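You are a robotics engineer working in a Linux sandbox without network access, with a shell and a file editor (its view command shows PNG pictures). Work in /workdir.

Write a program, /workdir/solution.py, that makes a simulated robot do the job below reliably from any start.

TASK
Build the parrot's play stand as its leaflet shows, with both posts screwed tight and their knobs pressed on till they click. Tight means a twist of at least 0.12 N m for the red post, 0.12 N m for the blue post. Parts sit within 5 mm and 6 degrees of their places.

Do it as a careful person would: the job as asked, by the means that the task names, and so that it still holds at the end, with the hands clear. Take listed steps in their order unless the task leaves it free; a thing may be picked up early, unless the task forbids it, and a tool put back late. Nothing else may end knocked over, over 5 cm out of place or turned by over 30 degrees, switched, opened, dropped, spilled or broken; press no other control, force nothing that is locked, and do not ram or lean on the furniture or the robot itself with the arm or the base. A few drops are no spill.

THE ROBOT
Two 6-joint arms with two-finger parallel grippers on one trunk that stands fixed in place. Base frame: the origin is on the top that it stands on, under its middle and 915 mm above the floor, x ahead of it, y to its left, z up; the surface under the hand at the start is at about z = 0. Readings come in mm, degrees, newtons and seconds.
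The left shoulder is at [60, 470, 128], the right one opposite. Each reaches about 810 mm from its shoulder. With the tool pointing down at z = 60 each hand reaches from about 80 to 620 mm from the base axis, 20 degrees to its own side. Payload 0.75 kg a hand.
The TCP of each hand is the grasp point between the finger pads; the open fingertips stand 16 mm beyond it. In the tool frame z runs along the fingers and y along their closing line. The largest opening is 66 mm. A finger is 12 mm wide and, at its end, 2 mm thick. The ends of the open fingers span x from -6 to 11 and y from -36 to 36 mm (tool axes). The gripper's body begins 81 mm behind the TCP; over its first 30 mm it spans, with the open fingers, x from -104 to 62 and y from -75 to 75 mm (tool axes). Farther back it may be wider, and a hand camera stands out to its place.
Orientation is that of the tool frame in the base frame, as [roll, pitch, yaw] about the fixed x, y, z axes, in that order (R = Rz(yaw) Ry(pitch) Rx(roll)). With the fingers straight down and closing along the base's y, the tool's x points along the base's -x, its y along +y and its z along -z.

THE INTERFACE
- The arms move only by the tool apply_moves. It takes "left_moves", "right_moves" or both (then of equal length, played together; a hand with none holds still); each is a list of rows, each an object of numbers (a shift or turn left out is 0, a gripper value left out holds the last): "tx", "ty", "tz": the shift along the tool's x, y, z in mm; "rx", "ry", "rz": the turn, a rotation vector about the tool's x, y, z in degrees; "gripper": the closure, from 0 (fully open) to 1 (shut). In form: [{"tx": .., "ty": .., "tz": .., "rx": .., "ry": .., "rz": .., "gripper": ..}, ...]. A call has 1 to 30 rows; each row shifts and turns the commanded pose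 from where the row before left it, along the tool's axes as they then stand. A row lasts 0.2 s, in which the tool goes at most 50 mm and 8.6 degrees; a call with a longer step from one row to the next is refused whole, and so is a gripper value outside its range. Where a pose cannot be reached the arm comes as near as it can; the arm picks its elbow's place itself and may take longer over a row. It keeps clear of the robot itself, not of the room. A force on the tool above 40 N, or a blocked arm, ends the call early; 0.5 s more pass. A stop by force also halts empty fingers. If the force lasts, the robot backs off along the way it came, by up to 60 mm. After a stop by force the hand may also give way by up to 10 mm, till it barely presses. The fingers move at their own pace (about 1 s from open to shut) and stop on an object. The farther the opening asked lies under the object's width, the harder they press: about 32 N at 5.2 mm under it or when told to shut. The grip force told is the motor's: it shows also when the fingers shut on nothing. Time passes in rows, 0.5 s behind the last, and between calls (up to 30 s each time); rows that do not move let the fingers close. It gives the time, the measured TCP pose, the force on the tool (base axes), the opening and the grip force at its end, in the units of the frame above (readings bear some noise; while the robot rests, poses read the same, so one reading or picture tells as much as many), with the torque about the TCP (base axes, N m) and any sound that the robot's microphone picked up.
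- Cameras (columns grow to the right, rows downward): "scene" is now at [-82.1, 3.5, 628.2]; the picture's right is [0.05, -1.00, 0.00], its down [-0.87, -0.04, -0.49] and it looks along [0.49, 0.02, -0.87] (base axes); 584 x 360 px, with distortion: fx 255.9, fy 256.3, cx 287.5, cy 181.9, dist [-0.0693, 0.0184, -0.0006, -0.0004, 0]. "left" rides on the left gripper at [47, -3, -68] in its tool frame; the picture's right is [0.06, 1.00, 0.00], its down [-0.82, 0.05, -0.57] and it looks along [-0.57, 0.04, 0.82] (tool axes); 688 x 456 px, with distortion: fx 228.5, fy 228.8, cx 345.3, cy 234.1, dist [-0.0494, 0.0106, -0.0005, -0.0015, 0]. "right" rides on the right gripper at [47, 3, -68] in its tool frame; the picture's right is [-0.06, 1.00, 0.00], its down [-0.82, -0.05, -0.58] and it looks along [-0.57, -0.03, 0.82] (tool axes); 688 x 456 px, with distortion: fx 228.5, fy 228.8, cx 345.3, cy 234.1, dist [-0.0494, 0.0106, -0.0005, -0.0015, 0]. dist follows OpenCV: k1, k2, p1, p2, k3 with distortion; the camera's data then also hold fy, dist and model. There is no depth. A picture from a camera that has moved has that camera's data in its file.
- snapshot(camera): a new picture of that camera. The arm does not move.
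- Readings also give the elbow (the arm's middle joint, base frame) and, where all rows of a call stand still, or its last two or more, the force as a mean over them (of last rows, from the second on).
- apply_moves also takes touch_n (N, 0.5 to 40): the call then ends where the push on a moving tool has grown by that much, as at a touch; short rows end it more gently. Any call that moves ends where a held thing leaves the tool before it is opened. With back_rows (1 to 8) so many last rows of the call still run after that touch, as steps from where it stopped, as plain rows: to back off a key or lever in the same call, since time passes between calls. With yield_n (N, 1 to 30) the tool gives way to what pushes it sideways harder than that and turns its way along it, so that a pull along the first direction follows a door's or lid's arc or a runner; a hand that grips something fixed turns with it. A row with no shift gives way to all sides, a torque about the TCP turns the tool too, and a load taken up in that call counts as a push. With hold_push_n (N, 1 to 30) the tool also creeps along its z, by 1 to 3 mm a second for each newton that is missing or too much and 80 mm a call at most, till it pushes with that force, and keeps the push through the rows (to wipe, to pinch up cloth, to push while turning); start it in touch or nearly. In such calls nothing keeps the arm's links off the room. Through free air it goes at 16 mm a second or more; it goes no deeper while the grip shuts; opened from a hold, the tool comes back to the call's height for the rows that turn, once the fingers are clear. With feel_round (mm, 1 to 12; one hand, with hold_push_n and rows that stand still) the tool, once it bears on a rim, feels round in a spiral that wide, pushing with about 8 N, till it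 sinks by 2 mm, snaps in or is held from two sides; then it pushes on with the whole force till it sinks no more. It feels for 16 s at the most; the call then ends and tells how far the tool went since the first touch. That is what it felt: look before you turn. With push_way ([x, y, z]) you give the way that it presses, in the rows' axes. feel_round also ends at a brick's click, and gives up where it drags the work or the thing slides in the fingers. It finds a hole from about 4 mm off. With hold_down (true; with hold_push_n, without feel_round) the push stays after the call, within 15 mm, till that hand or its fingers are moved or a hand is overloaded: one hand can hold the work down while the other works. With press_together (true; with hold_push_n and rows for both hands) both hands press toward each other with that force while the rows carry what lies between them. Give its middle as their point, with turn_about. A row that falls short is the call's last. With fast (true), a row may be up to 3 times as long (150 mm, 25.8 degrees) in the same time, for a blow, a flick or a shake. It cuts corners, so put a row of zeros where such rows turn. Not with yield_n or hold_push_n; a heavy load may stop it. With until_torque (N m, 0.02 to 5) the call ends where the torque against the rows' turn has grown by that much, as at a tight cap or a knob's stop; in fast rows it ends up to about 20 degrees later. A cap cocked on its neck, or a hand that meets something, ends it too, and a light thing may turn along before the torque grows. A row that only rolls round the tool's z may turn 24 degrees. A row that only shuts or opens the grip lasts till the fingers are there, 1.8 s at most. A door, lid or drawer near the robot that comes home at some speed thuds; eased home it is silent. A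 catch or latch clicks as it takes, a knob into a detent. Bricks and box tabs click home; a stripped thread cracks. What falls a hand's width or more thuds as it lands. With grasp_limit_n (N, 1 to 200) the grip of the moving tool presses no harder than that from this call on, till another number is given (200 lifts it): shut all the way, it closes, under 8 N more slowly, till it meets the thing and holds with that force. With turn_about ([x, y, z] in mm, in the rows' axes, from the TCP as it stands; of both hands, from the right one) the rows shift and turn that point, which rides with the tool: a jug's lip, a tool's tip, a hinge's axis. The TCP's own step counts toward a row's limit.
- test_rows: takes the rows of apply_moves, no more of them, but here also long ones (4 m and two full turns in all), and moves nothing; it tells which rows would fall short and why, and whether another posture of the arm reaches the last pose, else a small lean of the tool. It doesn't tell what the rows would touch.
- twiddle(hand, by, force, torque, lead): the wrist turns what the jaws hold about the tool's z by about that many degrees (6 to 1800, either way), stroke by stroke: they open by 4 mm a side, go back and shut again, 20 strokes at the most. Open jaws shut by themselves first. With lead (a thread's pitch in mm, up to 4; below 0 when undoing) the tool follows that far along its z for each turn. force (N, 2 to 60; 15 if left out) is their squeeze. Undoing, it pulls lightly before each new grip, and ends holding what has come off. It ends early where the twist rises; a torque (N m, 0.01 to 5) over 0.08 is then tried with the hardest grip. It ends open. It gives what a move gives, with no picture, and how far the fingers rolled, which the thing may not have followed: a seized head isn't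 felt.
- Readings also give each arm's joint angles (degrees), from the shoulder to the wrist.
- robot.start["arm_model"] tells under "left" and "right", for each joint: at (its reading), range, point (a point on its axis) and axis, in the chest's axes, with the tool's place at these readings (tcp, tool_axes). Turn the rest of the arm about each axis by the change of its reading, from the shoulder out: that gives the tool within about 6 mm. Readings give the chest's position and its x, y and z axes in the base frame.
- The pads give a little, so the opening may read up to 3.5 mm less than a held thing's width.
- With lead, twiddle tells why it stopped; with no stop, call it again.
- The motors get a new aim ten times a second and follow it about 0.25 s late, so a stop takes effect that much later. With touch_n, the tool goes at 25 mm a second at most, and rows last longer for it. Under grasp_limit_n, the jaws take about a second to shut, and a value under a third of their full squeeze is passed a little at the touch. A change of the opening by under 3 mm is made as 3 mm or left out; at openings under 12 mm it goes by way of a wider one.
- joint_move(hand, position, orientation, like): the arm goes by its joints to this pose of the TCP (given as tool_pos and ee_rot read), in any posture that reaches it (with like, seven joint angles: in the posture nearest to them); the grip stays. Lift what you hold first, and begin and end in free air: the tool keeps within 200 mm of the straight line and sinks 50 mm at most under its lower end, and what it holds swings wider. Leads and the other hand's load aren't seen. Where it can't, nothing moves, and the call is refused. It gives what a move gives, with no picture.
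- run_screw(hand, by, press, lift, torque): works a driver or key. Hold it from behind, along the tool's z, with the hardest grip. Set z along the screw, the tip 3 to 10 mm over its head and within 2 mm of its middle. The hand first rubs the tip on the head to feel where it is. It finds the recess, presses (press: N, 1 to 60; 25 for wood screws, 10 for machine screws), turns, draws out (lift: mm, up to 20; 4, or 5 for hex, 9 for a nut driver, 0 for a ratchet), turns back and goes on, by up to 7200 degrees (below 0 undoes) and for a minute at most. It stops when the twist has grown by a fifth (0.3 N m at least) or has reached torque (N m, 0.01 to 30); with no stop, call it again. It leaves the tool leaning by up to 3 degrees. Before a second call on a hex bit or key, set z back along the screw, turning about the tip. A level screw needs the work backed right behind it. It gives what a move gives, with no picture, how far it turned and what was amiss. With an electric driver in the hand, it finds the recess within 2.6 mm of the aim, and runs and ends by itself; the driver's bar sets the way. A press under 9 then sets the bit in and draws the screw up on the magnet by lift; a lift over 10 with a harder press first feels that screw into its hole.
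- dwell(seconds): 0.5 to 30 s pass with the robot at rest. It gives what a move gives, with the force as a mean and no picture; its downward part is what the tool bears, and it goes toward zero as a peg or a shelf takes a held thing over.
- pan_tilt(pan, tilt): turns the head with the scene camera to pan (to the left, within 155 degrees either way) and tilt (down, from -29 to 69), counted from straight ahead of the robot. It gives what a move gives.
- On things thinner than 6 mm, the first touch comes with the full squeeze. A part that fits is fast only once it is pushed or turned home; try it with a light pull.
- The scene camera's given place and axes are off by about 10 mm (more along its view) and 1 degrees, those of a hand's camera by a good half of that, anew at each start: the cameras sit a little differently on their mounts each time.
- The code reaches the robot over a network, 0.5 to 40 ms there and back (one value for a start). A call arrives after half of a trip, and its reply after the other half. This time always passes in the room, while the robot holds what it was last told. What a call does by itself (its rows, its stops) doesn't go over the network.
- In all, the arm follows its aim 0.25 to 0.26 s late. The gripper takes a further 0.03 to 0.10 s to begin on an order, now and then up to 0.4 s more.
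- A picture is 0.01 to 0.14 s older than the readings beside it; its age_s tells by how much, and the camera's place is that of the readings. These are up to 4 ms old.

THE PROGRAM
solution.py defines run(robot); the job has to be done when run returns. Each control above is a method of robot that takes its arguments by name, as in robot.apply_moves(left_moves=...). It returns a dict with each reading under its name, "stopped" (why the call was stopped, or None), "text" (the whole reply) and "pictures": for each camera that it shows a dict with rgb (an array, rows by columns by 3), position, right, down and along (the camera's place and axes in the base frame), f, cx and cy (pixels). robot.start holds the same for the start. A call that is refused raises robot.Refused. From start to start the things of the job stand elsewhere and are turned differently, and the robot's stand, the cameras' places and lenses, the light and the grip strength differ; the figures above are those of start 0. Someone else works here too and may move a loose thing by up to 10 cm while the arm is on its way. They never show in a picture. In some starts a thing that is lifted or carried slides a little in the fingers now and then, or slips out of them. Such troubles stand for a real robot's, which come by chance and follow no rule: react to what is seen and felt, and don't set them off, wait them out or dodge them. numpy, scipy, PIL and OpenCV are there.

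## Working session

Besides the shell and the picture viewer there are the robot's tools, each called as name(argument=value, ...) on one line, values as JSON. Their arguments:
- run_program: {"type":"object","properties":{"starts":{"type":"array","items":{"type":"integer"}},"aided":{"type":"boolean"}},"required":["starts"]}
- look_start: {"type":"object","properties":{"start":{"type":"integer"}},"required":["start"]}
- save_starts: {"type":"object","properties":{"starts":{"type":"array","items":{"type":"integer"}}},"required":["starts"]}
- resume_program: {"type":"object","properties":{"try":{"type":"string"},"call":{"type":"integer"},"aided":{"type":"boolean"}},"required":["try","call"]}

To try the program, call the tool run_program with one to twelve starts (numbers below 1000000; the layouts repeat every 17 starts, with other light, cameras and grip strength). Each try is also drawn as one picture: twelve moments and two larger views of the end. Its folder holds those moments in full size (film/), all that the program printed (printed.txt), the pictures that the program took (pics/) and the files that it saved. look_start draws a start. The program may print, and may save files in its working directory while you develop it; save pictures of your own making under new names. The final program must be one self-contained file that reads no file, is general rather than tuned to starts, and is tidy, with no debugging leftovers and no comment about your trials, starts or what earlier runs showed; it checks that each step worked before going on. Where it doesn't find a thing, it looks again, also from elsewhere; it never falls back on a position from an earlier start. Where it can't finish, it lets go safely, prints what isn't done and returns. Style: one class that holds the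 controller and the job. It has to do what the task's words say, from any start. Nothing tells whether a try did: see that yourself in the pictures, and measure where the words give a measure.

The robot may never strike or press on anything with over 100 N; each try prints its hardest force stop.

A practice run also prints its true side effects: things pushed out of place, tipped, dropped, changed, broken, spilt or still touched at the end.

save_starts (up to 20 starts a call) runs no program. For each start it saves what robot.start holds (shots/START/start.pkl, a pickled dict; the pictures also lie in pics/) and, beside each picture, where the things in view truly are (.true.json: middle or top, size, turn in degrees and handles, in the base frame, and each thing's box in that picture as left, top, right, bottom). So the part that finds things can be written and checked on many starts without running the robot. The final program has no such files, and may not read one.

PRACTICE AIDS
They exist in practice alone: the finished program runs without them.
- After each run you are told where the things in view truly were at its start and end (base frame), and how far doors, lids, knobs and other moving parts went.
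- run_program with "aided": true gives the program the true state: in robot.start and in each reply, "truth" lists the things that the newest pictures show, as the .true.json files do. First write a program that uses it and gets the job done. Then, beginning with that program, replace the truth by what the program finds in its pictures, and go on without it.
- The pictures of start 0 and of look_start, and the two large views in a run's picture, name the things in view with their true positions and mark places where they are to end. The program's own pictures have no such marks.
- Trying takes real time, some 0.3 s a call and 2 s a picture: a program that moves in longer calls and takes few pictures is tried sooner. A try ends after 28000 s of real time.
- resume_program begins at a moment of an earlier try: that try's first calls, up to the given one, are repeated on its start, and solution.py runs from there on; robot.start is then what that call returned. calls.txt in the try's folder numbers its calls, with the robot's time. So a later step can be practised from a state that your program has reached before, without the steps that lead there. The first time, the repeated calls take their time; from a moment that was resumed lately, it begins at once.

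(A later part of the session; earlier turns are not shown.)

run_program(starts=[158,159,160,161,162,164,340000,340004,340012,510010,680007,850015])

```text
start 158: the program ran to its end; ended at 893 s after 689 calls; force stops 0; side effects: none; picture: runs/079_start158/film.png
truly, at the start (base frame, mm): play stand base middle [267.0, -90.0, 18.0], turned -90.0 degrees; ladder side middle [340.0, -383.0, 72.0], turned 0.0 degrees; ladder side middle [400.0, -383.0, 72.0], turned 0.0 degrees; ladder rung middle [240.0, -329.0, 12.0], turned -90.0 degrees; ladder rung middle [240.0, -389.0, 12.0], turned -90.0 degrees; ladder rung middle [240.0, -449.0, 12.0], turned -90.0 degrees; ladder rung middle [240.0, -509.0, 12.0], turned -90.0 degrees; treat cup middle [155.0, 323.0, 22.0], turned -88.0 degrees; treat cup middle [159.0, 233.0, 22.0], turned -88.0 degrees; yellow chew ring middle [380.0, -503.0, 13.0], turned -90.0 degrees; green chew ring middle [243.0, 202.0, 13.0], turned -88.0 degrees; perch middle [251.0, 140.0, 14.0], turned 2.0 degrees; red post middle [328.0, 331.0, 111.0], turned -88.0 degrees; red knob middle [239.0, 337.0, 18.0], turned -88.0 degrees; blue post middle [331.0, 256.0, 111.0], turned -88.0 degrees; blue knob middle [242.0, 275.0, 18.0], turned -88.0 degrees
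truly, at the end (base frame, mm): play stand base middle [263.0, -89.0, 18.0], turned -91.0 degrees; ladder side middle [234.0, -44.0, 77.0], turned -91.0 degrees; ladder side middle [232.0, -134.0, 77.0], turned -91.0 degrees; ladder rung middle [180.0, -87.0, 52.0], turned -1.0 degrees; ladder rung middle [250.0, -90.0, 108.0], turned -1.0 degrees; ladder rung middle [216.0, -89.0, 80.0], turned -1.0 degrees; ladder rung middle [286.0, -90.0, 136.0], turned -1.0 degrees; treat cup middle [210.0, 14.0, 43.0], turned -104.0 degrees; treat cup middle [207.0, -191.0, 43.0], turned -120.0 degrees; yellow chew ring middle [335.0, 18.0, 34.0], turned -129.0 degrees; green chew ring middle [332.0, -200.0, 34.0], turned -178.0 degrees; perch middle [334.0, -91.0, 195.0], turned 89.0 degrees; red post middle [336.0, 17.0, 115.0], turned -50.0 degrees; red knob middle [336.0, 17.0, 218.0], turned -150.0 degrees; blue post middle [333.0, -199.0, 115.0], turned 144.0 degrees; blue knob middle [333.0, -199.0, 218.0], turned -150.0 degrees
The play stand is built.

start 159: the program ran to its end; ended at 891 s after 682 calls; force stops 0; side effects: none; picture: runs/079_start159/film.png
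truly, at the start (base frame, mm): play stand base middle [267.0, -90.0, 18.0], turned -90.0 degrees; ladder side middle [354.0, -366.0, 72.0], turned 17.0 degrees; ladder side middle [411.0, -349.0, 72.0], turned 17.0 degrees; ladder rung middle [243.0, -344.0, 12.0], turned -73.0 degrees; ladder rung middle [260.0, -401.0, 12.0], turned -73.0 degrees; ladder rung middle [278.0, -459.0, 12.0], turned -73.0 degrees; ladder rung middle [295.0, -516.0, 12.0], turned -73.0 degrees; treat cup middle [159.0, 308.0, 22.0], turned -91.0 degrees; treat cup middle [158.0, 218.0, 22.0], turned -91.0 degrees; yellow chew ring middle [427.0, -469.0, 13.0], turned -73.0 degrees; green chew ring middle [241.0, 182.0, 13.0], turned -91.0 degrees; perch middle [245.0, 120.0, 14.0], turned -1.0 degrees; red post middle [332.0, 306.0, 111.0], turned -91.0 degrees; red knob middle [244.0, 317.0, 18.0], turned -91.0 degrees; blue post middle [331.0, 231.0, 111.0], turned -91.0 degrees; blue knob middle [244.0, 255.0, 18.0], turned -91.0 degrees
truly, at the end (base frame, mm): play stand base middle [264.0, -90.0, 18.0], turned -91.0 degrees; ladder side middle [234.0, -135.0, 77.0], turned -91.0 degrees; ladder side middle [234.0, -45.0, 77.0], turned -91.0 degrees; ladder rung middle [181.0, -89.0, 52.0], turned -1.0 degrees; ladder rung middle [216.0, -90.0, 80.0], turned -1.0 degrees; ladder rung middle [252.0, -90.0, 108.0], turned -1.0 degrees; ladder rung middle [286.0, -90.0, 136.0], turned 0.0 degrees; treat cup middle [211.0, 11.0, 43.0], turned -108.0 degrees; treat cup middle [208.0, -191.0, 43.0], turned -122.0 degrees; yellow chew ring middle [336.0, 16.0, 34.0], turned -90.0 degrees; green chew ring middle [334.0, -199.0, 34.0], turned 133.0 degrees; perch middle [335.0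, -91.0, 195.0], turned 89.0 degrees; red post middle [337.0, 17.0, 115.0], turned -50.0 degrees; red knob middle [337.0, 17.0, 218.0], turned -108.0 degrees; blue post middle [335.0, -199.0, 115.0], turned -107.0 degrees; blue knob middle [335.0, -199.0, 218.0], turned -151.0 degrees
truly, parts that move: second island drawer slides from 0 (shut) to 400 (open) mm: 0 at the start, 0 to 0 on the way, 0 at the end
The play stand is built.

start 160: the program ran to its end; ended at 933 s after 721 calls; force stops 0; side effects: none; picture: runs/079_start160/film.png
truly, at the start (base frame, mm): play stand base middle [285.0, -91.0, 18.0], turned -91.0 degrees; ladder side middle [358.0, -364.0, 72.0], turned 0.0 degrees; ladder side middle [418.0, -363.0, 72.0], turned 0.0 degrees; ladder rung middle [258.0, -310.0, 12.0], turned -90.0 degrees; ladder rung middle [258.0, -370.0, 12.0], turned -90.0 degrees; ladder rung middle [258.0, -430.0, 12.0], turned -90.0 degrees; ladder rung middle [258.0, -490.0, 12.0], turned -90.0 degrees; treat cup middle [171.0, 336.0, 22.0], turned -100.0 degrees; treat cup middle [155.0, 247.0, 22.0], turned -100.0 degrees; yellow chew ring middle [398.0, -483.0, 13.0], turned -90.0 degrees; green chew ring middle [231.0, 198.0, 13.0], turned -100.0 degrees; perch middle [225.0, 136.0, 14.0], turned -10.0 degrees; red post middle [341.0, 306.0, 111.0], turned -100.0 degrees; red knob middle [256.0, 331.0, 18.0], turned -100.0 degrees; blue post middle [328.0, 232.0, 111.0], turned -100.0 degrees; blue knob middle [245.0, 270.0, 18.0], turned -100.0 degrees
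truly, at the end (base frame, mm): play stand base middle [280.0, -87.0, 18.0], turned -89.0 degrees; ladder side middle [250.0, -43.0, 77.0], turned -89.0 degrees; ladder side middle [251.0, -134.0, 77.0], turned -89.0 degrees; ladder rung middle [198.0, -89.0, 53.0], turned 1.0 degrees; ladder rung middle [233.0, -87.0, 81.0], turned 1.0 degrees; ladder rung middle [303.0, -88.0, 137.0], turned 1.0 degrees; ladder rung middle [268.0, -88.0, 109.0], turned 1.0 degrees; treat cup middle [225.0, 13.0, 43.0], turned -129.0 degrees; treat cup middle [226.0, -189.0, 43.0], turned -115.0 degrees; yellow chew ring middle [351.0, 22.0, 34.0], turned -127.0 degrees; green chew ring middle [354.0, -193.0, 34.0], turned 155.0 degrees; perch middle [352.0, -86.0, 195.0], turned 91.0 degrees; red post middle [351.0, 22.0, 115.0], turned -38.0 degrees; red knob middle [351.0, 22.0, 218.0], turned -130.0 degrees; blue post middle [354.0, -194.0, 115.0], turned 131.0 degrees; blue knob middle [354.0, -194.0, 218.0], turned -144.0 degrees
The play stand is built.

start 161: the program ran to its end; ended at 912 s after 680 calls; force stops 0; side effects: none; picture: runs/079_start161/film.png
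truly, at the start (base frame, mm): play stand base middle [267.0, -90.0, 18.0], turned -90.0 degrees; ladder side middle [350.0, -372.0, 72.0], turned 4.0 degrees; ladder side middle [410.0, -368.0, 72.0], turned 4.0 degrees; ladder rung middle [246.0, -325.0, 12.0], turned -86.0 degrees; ladder rung middle [250.0, -385.0, 12.0], turned -86.0 degrees; ladder rung middle [254.0, -445.0, 12.0], turned -86.0 degrees; ladder rung middle [258.0, -504.0, 12.0], turned -86.0 degrees; treat cup middle [173.0, 318.0, 22.0], turned -85.0 degrees; treat cup middle [180.0, 228.0, 22.0], turned -85.0 degrees; yellow chew ring middle [397.0, -489.0, 13.0], turned -86.0 degrees; green chew ring middle [265.0, 200.0, 13.0], turned -85.0 degrees; perch middle [275.0, 138.0, 14.0], turned 5.0 degrees; red post middle [345.0, 332.0, 111.0], turned -85.0 degrees; red knob middle [256.0, 335.0, 18.0], turned -85.0 degrees; blue post middle [351.0, 257.0, 111.0], turned -85.0 degrees; blue knob middle [261.0, 273.0, 18.0], turned -85.0 degrees
truly, at the end (base frame, mm): play stand base middle [262.0, -91.0, 18.0], turned -91.0 degrees; ladder side middle [231.0, -135.0, 77.0], turned -91.0 degrees; ladder side middle [232.0, -45.0, 77.0], turned -91.0 degrees; ladder rung middle [179.0, -90.0, 53.0], turned 0.0 degrees; ladder rung middle [214.0, -90.0, 80.0], turned 0.0 degrees; ladder rung middle [249.0, -91.0, 108.0], turned 0.0 degrees; ladder rung middle [284.0, -91.0, 136.0], turned 0.0 degrees; treat cup middle [208.0, 11.0, 43.0], turned -101.0 degrees; treat cup middle [205.0, -193.0, 43.0], turned -131.0 degrees; yellow chew ring middle [334.0, 16.0, 34.0], turned -129.0 degrees; green chew ring middle [332.0, -200.0, 34.0], turned 139.0 degrees; perch middle [333.0, -92.0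, 195.0], turned 90.0 degrees; red post middle [335.0, 17.0, 115.0], turned -22.0 degrees; red knob middle [335.0, 17.0, 218.0], turned -111.0 degrees; blue post middle [332.0, -199.0, 115.0], turned 153.0 degrees; blue knob middle [332.0, -199.0, 218.0], turned -145.0 degrees
truly, parts that move: second island drawer slides from 0 (shut) to 400 (open) mm: 0 at the start, 0 to 0 on the way, 0 at the end
The play stand is built.

start 162: the program ran to its end; ended at 970 s after 735 calls; force stops 0; side effects: none; picture: runs/079_start162/film.png
truly, at the start (base frame, mm): play stand base middle [267.0, -90.0, 18.0], turned -90.0 degrees; ladder side middle [342.0, -345.0, 72.0], turned -1.0 degrees; ladder side middle [402.0, -347.0, 72.0], turned -1.0 degrees; ladder rung middle [244.0, -289.0, 12.0], turned -91.0 degrees; ladder rung middle [242.0, -349.0, 12.0], turned -91.0 degrees; ladder rung middle [241.0, -409.0, 12.0], turned -91.0 degrees; ladder rung middle [239.0, -469.0, 12.0], turned -91.0 degrees; treat cup middle [172.0, 305.0, 22.0], turned -90.0 degrees; treat cup middle [172.0, 215.0, 22.0], turned -90.0 degrees; yellow chew ring middle [380.0, -466.0, 13.0], turned -91.0 degrees; green chew ring middle [255.0, 180.0, 13.0], turned -90.0 degrees; perch middle [260.0, 118.0, 14.0], turned 0.0 degrees; red post middle [345.0, 306.0, 111.0], turned -90.0 degrees; red knob middle [257.0, 315.0, 18.0], turned -90.0 degrees; blue post middle [345.0, 231.0, 111.0], turned -90.0 degrees; blue knob middle [257.0, 253.0, 18.0], turned -90.0 degrees
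truly, at the end (base frame, mm): play stand base middle [263.0, -89.0, 18.0], turned -91.0 degrees; ladder side middle [233.0, -44.0, 77.0], turned -91.0 degrees; ladder side middle [232.0, -134.0, 77.0], turned -90.0 degrees; ladder rung middle [181.0, -89.0, 52.0], turned 0.0 degrees; ladder rung middle [215.0, -89.0, 80.0], turned -1.0 degrees; ladder rung middle [285.0, -88.0, 136.0], turned 0.0 degrees; ladder rung middle [251.0, -88.0, 108.0], turned 0.0 degrees; treat cup middle [208.0, 13.0, 43.0], turned -137.0 degrees; treat cup middle [208.0, -189.0, 43.0], turned -121.0 degrees; yellow chew ring middle [335.0, 18.0, 34.0], turned -128.0 degrees; green chew ring middle [333.0, -197.0, 34.0], turned 135.0 degrees; perch middle [335.0, -90.0, 195.0], turned 89.0 degrees; red post middle [336.0, 18.0, 115.0], turned -40.0 degrees; red knob middle [336.0, 18.0, 218.0], turned -106.0 degrees; blue post middle [334.0, -198.0, 115.0], turned -106.0 degrees; blue knob middle [334.0, -198.0, 218.0], turned -150.0 degrees
truly, parts that move: second island drawer slides from 0 (shut) to 400 (open) mm: 0 at the start, 0 to 0 on the way, 0 at the end
Trouble with the perch: the perch has slipped out of the fingers
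Trouble with the cup 1: the cup 1 is not where it was
The play stand is built.

start 164: the program ran to its end; ended at 932 s after 708 calls; force stops 0; side effects: none; picture: runs/079_start164/film.png
truly, at the start (base frame, mm): play stand base middle [267.0, -91.0, 18.0], turned -89.0 degrees; ladder side middle [355.0, -372.0, 72.0], turned 4.0 degrees; ladder side middle [415.0, -368.0, 72.0], turned 4.0 degrees; ladder rung middle [252.0, -326.0, 12.0], turned -86.0 degrees; ladder rung middle [256.0, -386.0, 12.0], turned -86.0 degrees; ladder rung middle [261.0, -446.0, 12.0], turned -86.0 degrees; ladder rung middle [265.0, -505.0, 12.0], turned -86.0 degrees; treat cup middle [197.0, 327.0, 22.0], turned -93.0 degrees; treat cup middle [193.0, 237.0, 22.0], turned -93.0 degrees; yellow chew ring middle [404.0, -489.0, 13.0], turned -86.0 degrees; green chew ring middle [275.0, 199.0, 13.0], turned -93.0 degrees; perch middle [277.0, 136.0, 14.0], turned -3.0 degrees; red post middle [370.0, 319.0, 111.0], turned -93.0 degrees; red knob middle [283.0, 333.0, 18.0], turned -93.0 degrees; blue post middle [367.0, 244.0, 111.0], turned -93.0 degrees; blue knob middle [280.0, 271.0, 18.0], turned -93.0 degrees
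truly, at the end (base frame, mm): play stand base middle [263.0, -91.0, 18.0], turned -89.0 degrees; ladder side middle [233.0, -137.0, 77.0], turned -89.0 degrees; ladder side middle [232.0, -46.0, 77.0], turned -89.0 degrees; ladder rung middle [180.0, -92.0, 53.0], turned 1.0 degrees; ladder rung middle [214.0, -92.0, 80.0], turned 1.0 degrees; ladder rung middle [249.0, -93.0, 108.0], turned 1.0 degrees; ladder rung middle [285.0, -90.0, 136.0], turned 1.0 degrees; treat cup middle [207.0, 9.0, 43.0], turned -121.0 degrees; treat cup middle [210.0, -193.0, 43.0], turned -123.0 degrees; yellow chew ring middle [333.0, 18.0, 34.0], turned -115.0 degrees; green chew ring middle [335.0, -198.0, 34.0], turned -159.0 degrees; perch middle [335.0, -90.0, 195.0], turned 91.0 degrees; red post middle [333.0, 18.0, 115.0], turned -51.0 degrees; red knob middle [333.0, 18.0, 218.0], turned -121.0 degrees; blue post middle [336.0, -198.0, 115.0], turned -122.0 degrees; blue knob middle [336.0, -198.0, 218.0], turned -136.0 degrees
The play stand is built.

start 340000: the program ran to its end; ended at 1160 s after 911 calls; force stops 0; side effects: none; picture: runs/079_start340000/film.png
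truly, at the start (base frame, mm): play stand base middle [263.0, -74.0, 18.0], turned -173.0 degrees; ladder side middle [358.0, -336.0, 72.0], turned 15.0 degrees; ladder side middle [416.0, -321.0, 72.0], turned 15.0 degrees; ladder rung middle [247.0, -310.0, 12.0], turned -75.0 degrees; ladder rung middle [263.0, -368.0, 12.0], turned -75.0 degrees; ladder rung middle [278.0, -426.0, 12.0], turned -75.0 degrees; ladder rung middle [294.0, -484.0, 12.0], turned -75.0 degrees; treat cup middle [191.0, 311.0, 22.0], turned -91.0 degrees; treat cup middle [190.0, 221.0, 22.0], turned -91.0 degrees; yellow chew ring middle [427.0, -442.0, 13.0], turned -75.0 degrees; green chew ring middle [273.0, 185.0, 13.0], turned -91.0 degrees; perch middle [277.0, 123.0, 14.0], turned -1.0 degrees; red post middle [364.0, 309.0, 111.0], turned -91.0 degrees; red knob middle [276.0, 320.0, 18.0], turned -91.0 degrees; blue post middle [363.0, 234.0, 111.0], turned -91.0 degrees; blue knob middle [276.0, 258.0, 18.0], turned -91.0 degrees
truly, at the end (base frame, mm): play stand base middle [259.0, -80.0, 18.0], turned -174.0 degrees; ladder side middle [302.0, -46.0, 77.0], turned -174.0 degrees; ladder side middle [212.0, -54.0, 77.0], turned -174.0 degrees; ladder rung middle [252.0, 2.0, 52.0], turned -84.0 degrees; ladder rung middle [256.0, -33.0, 80.0], turned -84.0 degrees; ladder rung middle [260.0, -68.0, 108.0], turned -84.0 degrees; ladder rung middle [263.0, -102.0, 136.0], turned -84.0 degrees; treat cup middle [357.0, -16.0, 43.0], turned -176.0 degrees; treat cup middle [154.0, -35.0, 43.0], turned -40.0 degrees; yellow chew ring middle [373.0, -140.0, 34.0], turned -174.0 degrees; green chew ring middle [158.0, -162.0, 34.0], turned 106.0 degrees; perch middle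 [267.0, -150.0, 195.0], turned 6.0 degrees; red post middle [374.0, -141.0, 115.0], turned -11.0 degrees; red knob middle [374.0, -141.0, 218.0], turned -51.0 degrees; blue post middle [159.0, -162.0, 115.0], turned -96.0 degrees; blue knob middle [159.0, -162.0, 218.0], turned -56.0 degrees
Trouble with the blue post: the blue post has slid back to where it was
Trouble with the blue post: the blue post has slid back to where it was
Trouble with the perch: the perch has slipped out of the fingers
Trouble with the red knob: the red knob cannot be put there as it is held
The play stand is built.

start 340004: the program ran to its end; ended at 857 s after 694 calls; force stops 0; side effects: none; picture: runs/079_start340004/film.png
truly, at the start (base frame, mm): play stand base middle [238.0, -112.0, 18.0], turned -3.0 degrees; ladder side middle [349.0, -360.0, 72.0], turned 6.0 degrees; ladder side middle [408.0, -354.0, 72.0], turned 6.0 degrees; ladder rung middle [244.0, -316.0, 12.0], turned -84.0 degrees; ladder rung middle [250.0, -375.0, 12.0], turned -84.0 degrees; ladder rung middle [256.0, -435.0, 12.0], turned -84.0 degrees; ladder rung middle [262.0, -495.0, 12.0], turned -84.0 degrees; treat cup middle [183.0, 290.0, 22.0], turned -89.0 degrees; treat cup middle [185.0, 200.0, 22.0], turned -89.0 degrees; yellow chew ring middle [400.0, -475.0, 13.0], turned -84.0 degrees; green chew ring middle [269.0, 167.0, 13.0], turned -89.0 degrees; perch middle [275.0, 105.0, 14.0], turned 1.0 degrees; red post middle [356.0, 294.0, 111.0], turned -89.0 degrees; red knob middle [268.0, 302.0, 18.0], turned -89.0 degrees; blue post middle [358.0, 219.0, 111.0], turned -89.0 degrees; blue knob middle [269.0, 240.0, 18.0], turned -89.0 degrees
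truly, at the end (base frame, mm): play stand base middle [233.0, -119.0, 18.0], turned -3.0 degrees; ladder side middle [187.0, -146.0, 77.0], turned -3.0 degrees; ladder side middle [278.0, -152.0, 77.0], turned -3.0 degrees; ladder rung middle [229.0, -202.0, 53.0], turned -93.0 degrees; ladder rung middle [231.0, -166.0, 81.0], turned -93.0 degrees; ladder rung middle [233.0, -131.0, 109.0], turned -93.0 degrees; ladder rung middle [238.0, -97.0, 137.0], turned -93.0 degrees; treat cup middle [128.0, -168.0, 43.0], turned 39.0 degrees; treat cup middle [333.0, -179.0, 43.0], turned -63.0 degrees; yellow chew ring middle [131.0, -42.0, 34.0], turned -29.0 degrees; green chew ring middle [347.0, -55.0, 34.0], turned -26.0 degrees; perch middle [237.0, -48.0, 195.0], turned 176.0 degrees; red post middle [130.0, -41.0, 115.0], turned -122.0 degrees; red knob middle [130.0, -41.0, 218.0], turned -123.0 degrees; blue post middle [346.0, -54.0, 115.0], turned -94.0 degrees; blue knob middle [346.0, -54.0, 218.0], turned 28.0 degrees
truly, parts that move: second island drawer slides from 0 (shut) to 400 (open) mm: 0 at the start, 0 to 0 on the way, 0 at the end
The play stand is built.

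start 340012: the program ran to its end; ended at 886 s after 720 calls; force stops 0; side effects: none; picture: runs/079_start340012/film.png
truly, at the start (base frame, mm): play stand base middle [225.0, -79.0, 18.0], turned 7.0 degrees; ladder side middle [334.0, -352.0, 72.0], turned 9.0 degrees; ladder side middle [393.0, -343.0, 72.0], turned 9.0 degrees; ladder rung middle [227.0, -315.0, 12.0], turned -81.0 degrees; ladder rung middle [236.0, -374.0, 12.0], turned -81.0 degrees; ladder rung middle [246.0, -434.0, 12.0], turned -81.0 degrees; ladder rung middle [256.0, -493.0, 12.0], turned -81.0 degrees; treat cup middle [151.0, 290.0, 22.0], turned -91.0 degrees; treat cup middle [149.0, 200.0, 22.0], turned -91.0 degrees; yellow chew ring middle [393.0, -464.0, 13.0], turned -81.0 degrees; green chew ring middle [232.0, 164.0, 13.0], turned -91.0 degrees; perch middle [236.0, 102.0, 14.0], turned -1.0 degrees; red post middle [324.0, 287.0, 111.0], turned -91.0 degrees; red knob middle [236.0, 299.0, 18.0], turned -91.0 degrees; blue post middle [323.0, 212.0, 111.0], turned -91.0 degrees; blue knob middle [235.0, 237.0, 18.0], turned -91.0 degrees
truly, at the end (base frame, mm): play stand base middle [223.0, -80.0, 18.0], turned 9.0 degrees; ladder side middle [272.0, -103.0, 77.0], turned 9.0 degrees; ladder side middle [183.0, -116.0, 77.0], turned 9.0 degrees; ladder rung middle [235.0, -161.0, 52.0], turned -81.0 degrees; ladder rung middle [230.0, -127.0, 80.0], turned -81.0 degrees; ladder rung middle [225.0, -92.0, 108.0], turned -81.0 degrees; ladder rung middle [220.0, -58.0, 136.0], turned -81.0 degrees; treat cup middle [130.0, -149.0, 43.0], turned -42.0 degrees; treat cup middle [331.0, -119.0, 43.0], turned 53.0 degrees; yellow chew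 ring middle [105.0, -25.0, 34.0], turned -29.0 degrees; green chew ring middle [319.0, 8.0, 34.0], turned 67.0 degrees; perch middle [212.0, -9.0, 195.0], turned 9.0 degrees; red post middle [106.0, -25.0, 115.0], turned -143.0 degrees; red knob middle [106.0, -25.0, 218.0], turned -127.0 degrees; blue post middle [319.0, 7.0, 115.0], turned -118.0 degrees; blue knob middle [319.0, 7.0, 218.0], turned -111.0 degrees
The play stand is built.

start 510010: the program ran to its end; ended at 930 s after 699 calls; force stops 0; side effects: none; picture: runs/079_start510010/film.png
truly, at the start (base frame, mm): play stand base middle [261.0, -89.0, 18.0], turned -89.0 degrees; ladder side middle [364.0, -372.0, 72.0], turned -7.0 degrees; ladder side middle [424.0, -380.0, 72.0], turned -7.0 degrees; ladder rung middle [272.0, -306.0, 12.0], turned -97.0 degrees; ladder rung middle [264.0, -365.0, 12.0], turned -97.0 degrees; ladder rung middle [257.0, -425.0, 12.0], turned -97.0 degrees; ladder rung middle [249.0, -485.0, 12.0], turned -97.0 degrees; treat cup middle [190.0, 316.0, 22.0], turned -97.0 degrees; treat cup middle [179.0, 226.0, 22.0], turned -97.0 degrees; yellow chew ring middle [389.0, -497.0, 13.0], turned -97.0 degrees; green chew ring middle [257.0, 181.0, 13.0], turned -97.0 degrees; perch middle [254.0, 119.0, 14.0], turned -7.0 degrees; red post middle [362.0, 294.0, 111.0], turned -97.0 degrees; red knob middle [276.0, 315.0, 18.0], turned -97.0 degrees; blue post middle [353.0, 220.0, 111.0], turned -97.0 degrees; blue knob middle [268.0, 253.0, 18.0], turned -97.0 degrees
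truly, at the end (base frame, mm): play stand base middle [256.0, -88.0, 18.0], turned -89.0 degrees; ladder side middle [225.0, -43.0, 77.0], turned -89.0 degrees; ladder side middle [227.0, -133.0, 77.0], turned -89.0 degrees; ladder rung middle [209.0, -88.0, 80.0], turned 1.0 degrees; ladder rung middle [174.0, -89.0, 52.0], turned 1.0 degrees; ladder rung middle [278.0, -88.0, 136.0], turned 1.0 degrees; ladder rung middle [244.0, -87.0, 108.0], turned 1.0 degrees; treat cup middle [198.0, 13.0, 43.0], turned -126.0 degrees; treat cup middle [204.0, -189.0, 43.0], turned -151.0 degrees; yellow chew ring middle [326.0, 21.0, 34.0], turned -140.0 degrees; green chew ring middle [331.0, -194.0, 34.0], turned 130.0 degrees; perch middle [328.0, -87.0, 195.0], turned -89.0 degrees; red post middle [326.0, 22.0, 115.0], turned -88.0 degrees; red knob middle [326.0, 22.0, 218.0], turned -130.0 degrees; blue post middle [330.0, -194.0, 115.0], turned -107.0 degrees; blue knob middle [330.0, -194.0, 218.0], turned -142.0 degrees
The play stand is built.

start 680007: the program ran to its end; ended at 1003 s after 773 calls; force stops 0; side effects: none; picture: runs/079_start680007/film.png
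truly, at the start (base frame, mm): play stand base middle [285.0, -91.0, 18.0], turned -91.0 degrees; ladder side middle [358.0, -364.0, 72.0], turned 0.0 degrees; ladder side middle [418.0, -363.0, 72.0], turned 0.0 degrees; ladder rung middle [258.0, -310.0, 12.0], turned -90.0 degrees; ladder rung middle [258.0, -370.0, 12.0], turned -90.0 degrees; ladder rung middle [258.0, -430.0, 12.0], turned -90.0 degrees; ladder rung middle [258.0, -490.0, 12.0], turned -90.0 degrees; treat cup middle [171.0, 336.0, 22.0], turned -100.0 degrees; treat cup middle [155.0, 247.0, 22.0], turned -100.0 degrees; yellow chew ring middle [398.0, -483.0, 13.0], turned -90.0 degrees; green chew ring middle [231.0, 198.0, 13.0], turned -100.0 degrees; perch middle [225.0, 136.0, 14.0], turned -10.0 degrees; red post middle [341.0, 306.0, 111.0], turned -100.0 degrees; red knob middle [256.0, 331.0, 18.0], turned -100.0 degrees; blue post middle [328.0, 232.0, 111.0], turned -100.0 degrees; blue knob middle [245.0, 270.0, 18.0], turned -100.0 degrees
truly, at the end (base frame, mm): play stand base middle [280.0, -90.0, 18.0], turned -91.0 degrees; ladder side middle [251.0, -44.0, 77.0], turned -91.0 degrees; ladder side middle [249.0, -135.0, 77.0], turned -91.0 degrees; ladder rung middle [233.0, -89.0, 80.0], turned -1.0 degrees; ladder rung middle [197.0, -88.0, 52.0], turned -1.0 degrees; ladder rung middle [303.0, -91.0, 136.0], turned -1.0 degrees; ladder rung middle [268.0, -90.0, 108.0], turned -1.0 degrees; treat cup middle [227.0, 13.0, 43.0], turned -130.0 degrees; treat cup middle [223.0, -190.0, 43.0], turned -107.0 degrees; yellow chew ring middle [355.0, 15.0, 34.0], turned -131.0 degrees; green chew ring middle [349.0, -199.0, 34.0], turned 123.0 degrees; perch middle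 [352.0, -92.0, 195.0], turned 89.0 degrees; red post middle [354.0, 16.0, 115.0], turned -58.0 degrees; red knob middle [354.0, 16.0, 218.0], turned -132.0 degrees; blue post middle [350.0, -200.0, 115.0], turned 125.0 degrees; blue knob middle [350.0, -200.0, 218.0], turned -159.0 degrees
truly, parts that move: second island drawer slides from 0 (shut) to 400 (open) mm: 0 at the start, 0 to 0 on the way, 0 at the end
Trouble with the perch: the perch has turned too far in the fingers
Trouble with the perch: the perch has not stayed in its place
The play stand is built.

start 850015: the program ran to its end; ended at 1077 s after 843 calls; force stops 0; side effects: none; picture: runs/079_start850015/film.png
truly, at the start (base frame, mm): play stand base middle [267.0, -90.0, 18.0], turned -90.0 degrees; ladder side middle [361.0, -371.0, 72.0], turned -3.0 degrees; ladder side middle [421.0, -375.0, 72.0], turned -3.0 degrees; ladder rung middle [264.0, -312.0, 12.0], turned -93.0 degrees; ladder rung middle [261.0, -372.0, 12.0], turned -93.0 degrees; ladder rung middle [258.0, -432.0, 12.0], turned -93.0 degrees; ladder rung middle [255.0, -492.0, 12.0], turned -93.0 degrees; treat cup middle [186.0, 328.0, 22.0], turned -99.0 degrees; treat cup middle [172.0, 239.0, 22.0], turned -99.0 degrees; yellow chew ring middle [395.0, -493.0, 13.0], turned -93.0 degrees; green chew ring middle [249.0, 192.0, 13.0], turned -99.0 degrees; perch middle [244.0, 130.0, 14.0], turned -9.0 degrees; red post middle [357.0, 301.0, 111.0], turned -99.0 degrees; red knob middle [272.0, 325.0, 18.0], turned -99.0 degrees; blue post middle [346.0, 227.0, 111.0], turned -99.0 degrees; blue knob middle [262.0, 264.0, 18.0], turned -99.0 degrees
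truly, at the end (base frame, mm): play stand base middle [263.0, -90.0, 18.0], turned -91.0 degrees; ladder side middle [233.0, -45.0, 77.0], turned -90.0 degrees; ladder side middle [233.0, -135.0, 77.0], turned -91.0 degrees; ladder rung middle [180.0, -89.0, 52.0], turned 0.0 degrees; ladder rung middle [286.0, -92.0, 136.0], turned 0.0 degrees; ladder rung middle [251.0, -90.0, 108.0], turned 0.0 degrees; ladder rung middle [216.0, -90.0, 80.0], turned 0.0 degrees; treat cup middle [210.0, 12.0, 43.0], turned -129.0 degrees; treat cup middle [207.0, -192.0, 43.0], turned -146.0 degrees; yellow chew ring middle [336.0, 17.0, 34.0], turned -109.0 degrees; green chew ring middle [335.0, -199.0, 34.0], turned 125.0 degrees; perch middle [335.0, -90.0, 195.0], turned 90.0 degrees; red post middle [336.0, 17.0, 115.0], turned -51.0 degrees; red knob middle [336.0, 17.0, 218.0], turned -130.0 degrees; blue post middle [334.0, -199.0, 115.0], turned -112.0 degrees; blue knob middle [334.0, -199.0, 218.0], turned -158.0 degrees
truly, parts that move: first island drawer slides from 0 (shut) to 400 (open) mm: 0 at the start, 0 to 0 on the way, 0 at the end
Trouble with the perch: the perch is not where it was
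The play stand is built.
```

View /workdir/runs/079_start340000/film.png

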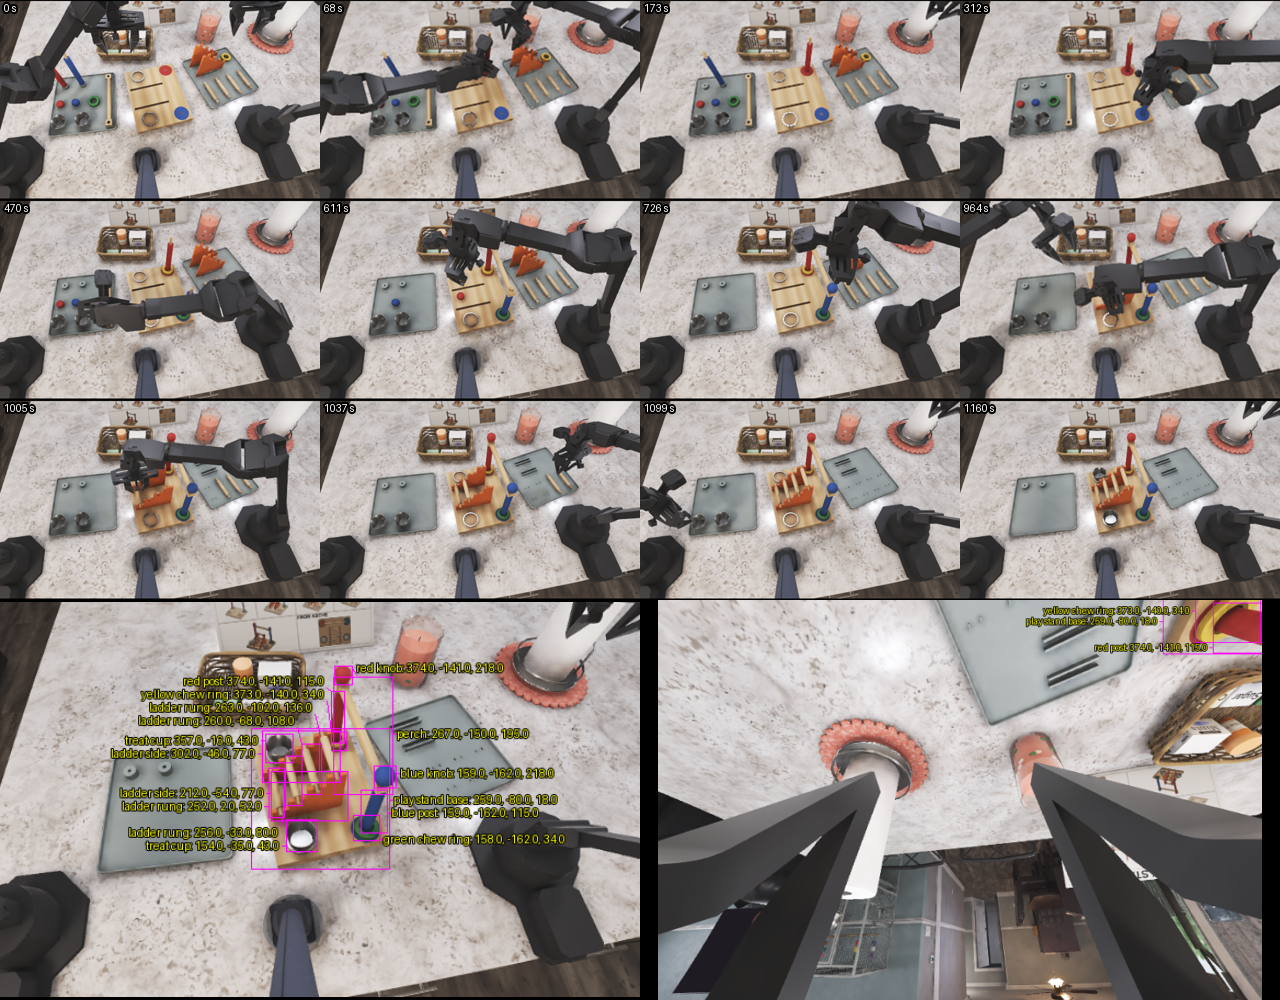

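View /workdir/runs/079_start680007/film.png

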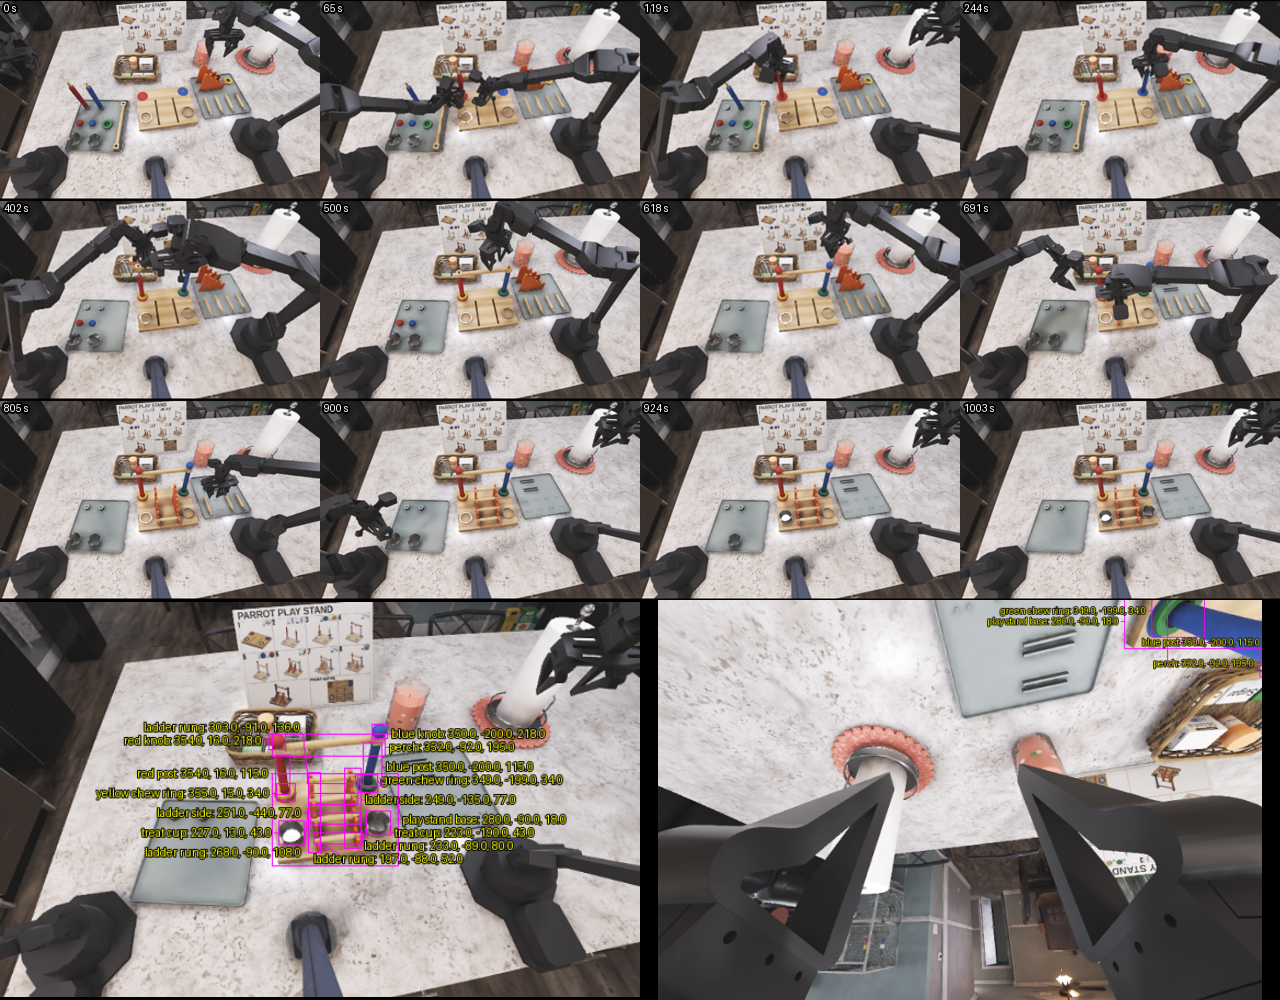

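```bash
cd /workdir; cmp solution.py runs/079_start340000/solution.py && cmp solution.py runs/078_start163/solution.py && echo identical; python3 dev/lint.py solution.py; grep -l Trouble runs/07[89]_*/printed.txt | wc -l; grep Trouble runs/07[89]_*/printed.txt | sed 's/printed.txt//'; grep -c "is built" runs/07[89]_*/printed.txt | grep -c ':1'
```

```text
identical
unused def __init__ 794
attrs stored never loaded set()
classes ['Trouble', 'Blocked', 'Misheld', 'PlayStandBuilder']
long 165
7
runs/078_start149/:Trouble with the perch: the perch has slipped out of the fingers
runs/078_start155/:Trouble with the blue post: a part has been moved
runs/078_start191/:Trouble with the side 1: the side 1 does not go in
runs/079_start162/:Trouble with the perch: the perch has slipped out of the fingers
runs/079_start162/:Trouble with the cup 1: the cup 1 is not where it was
runs/079_start340000/:Trouble with the blue post: the blue post has slid back to where it was
runs/079_start340000/:Trouble with the blue post: the blue post has slid back to where it was
runs/079_start340000/:Trouble with the perch: the perch has slipped out of the fingers
runs/079_start340000/:Trouble with the red knob: the red knob cannot be put there as it is held
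runs/079_start680007/:Trouble with the perch: the perch has turned too far in the fingers
runs/079_start680007/:Trouble with the perch: the perch has not stayed in its place
runs/079_start850015/:Trouble with the perch: the perch is not where it was
24
```

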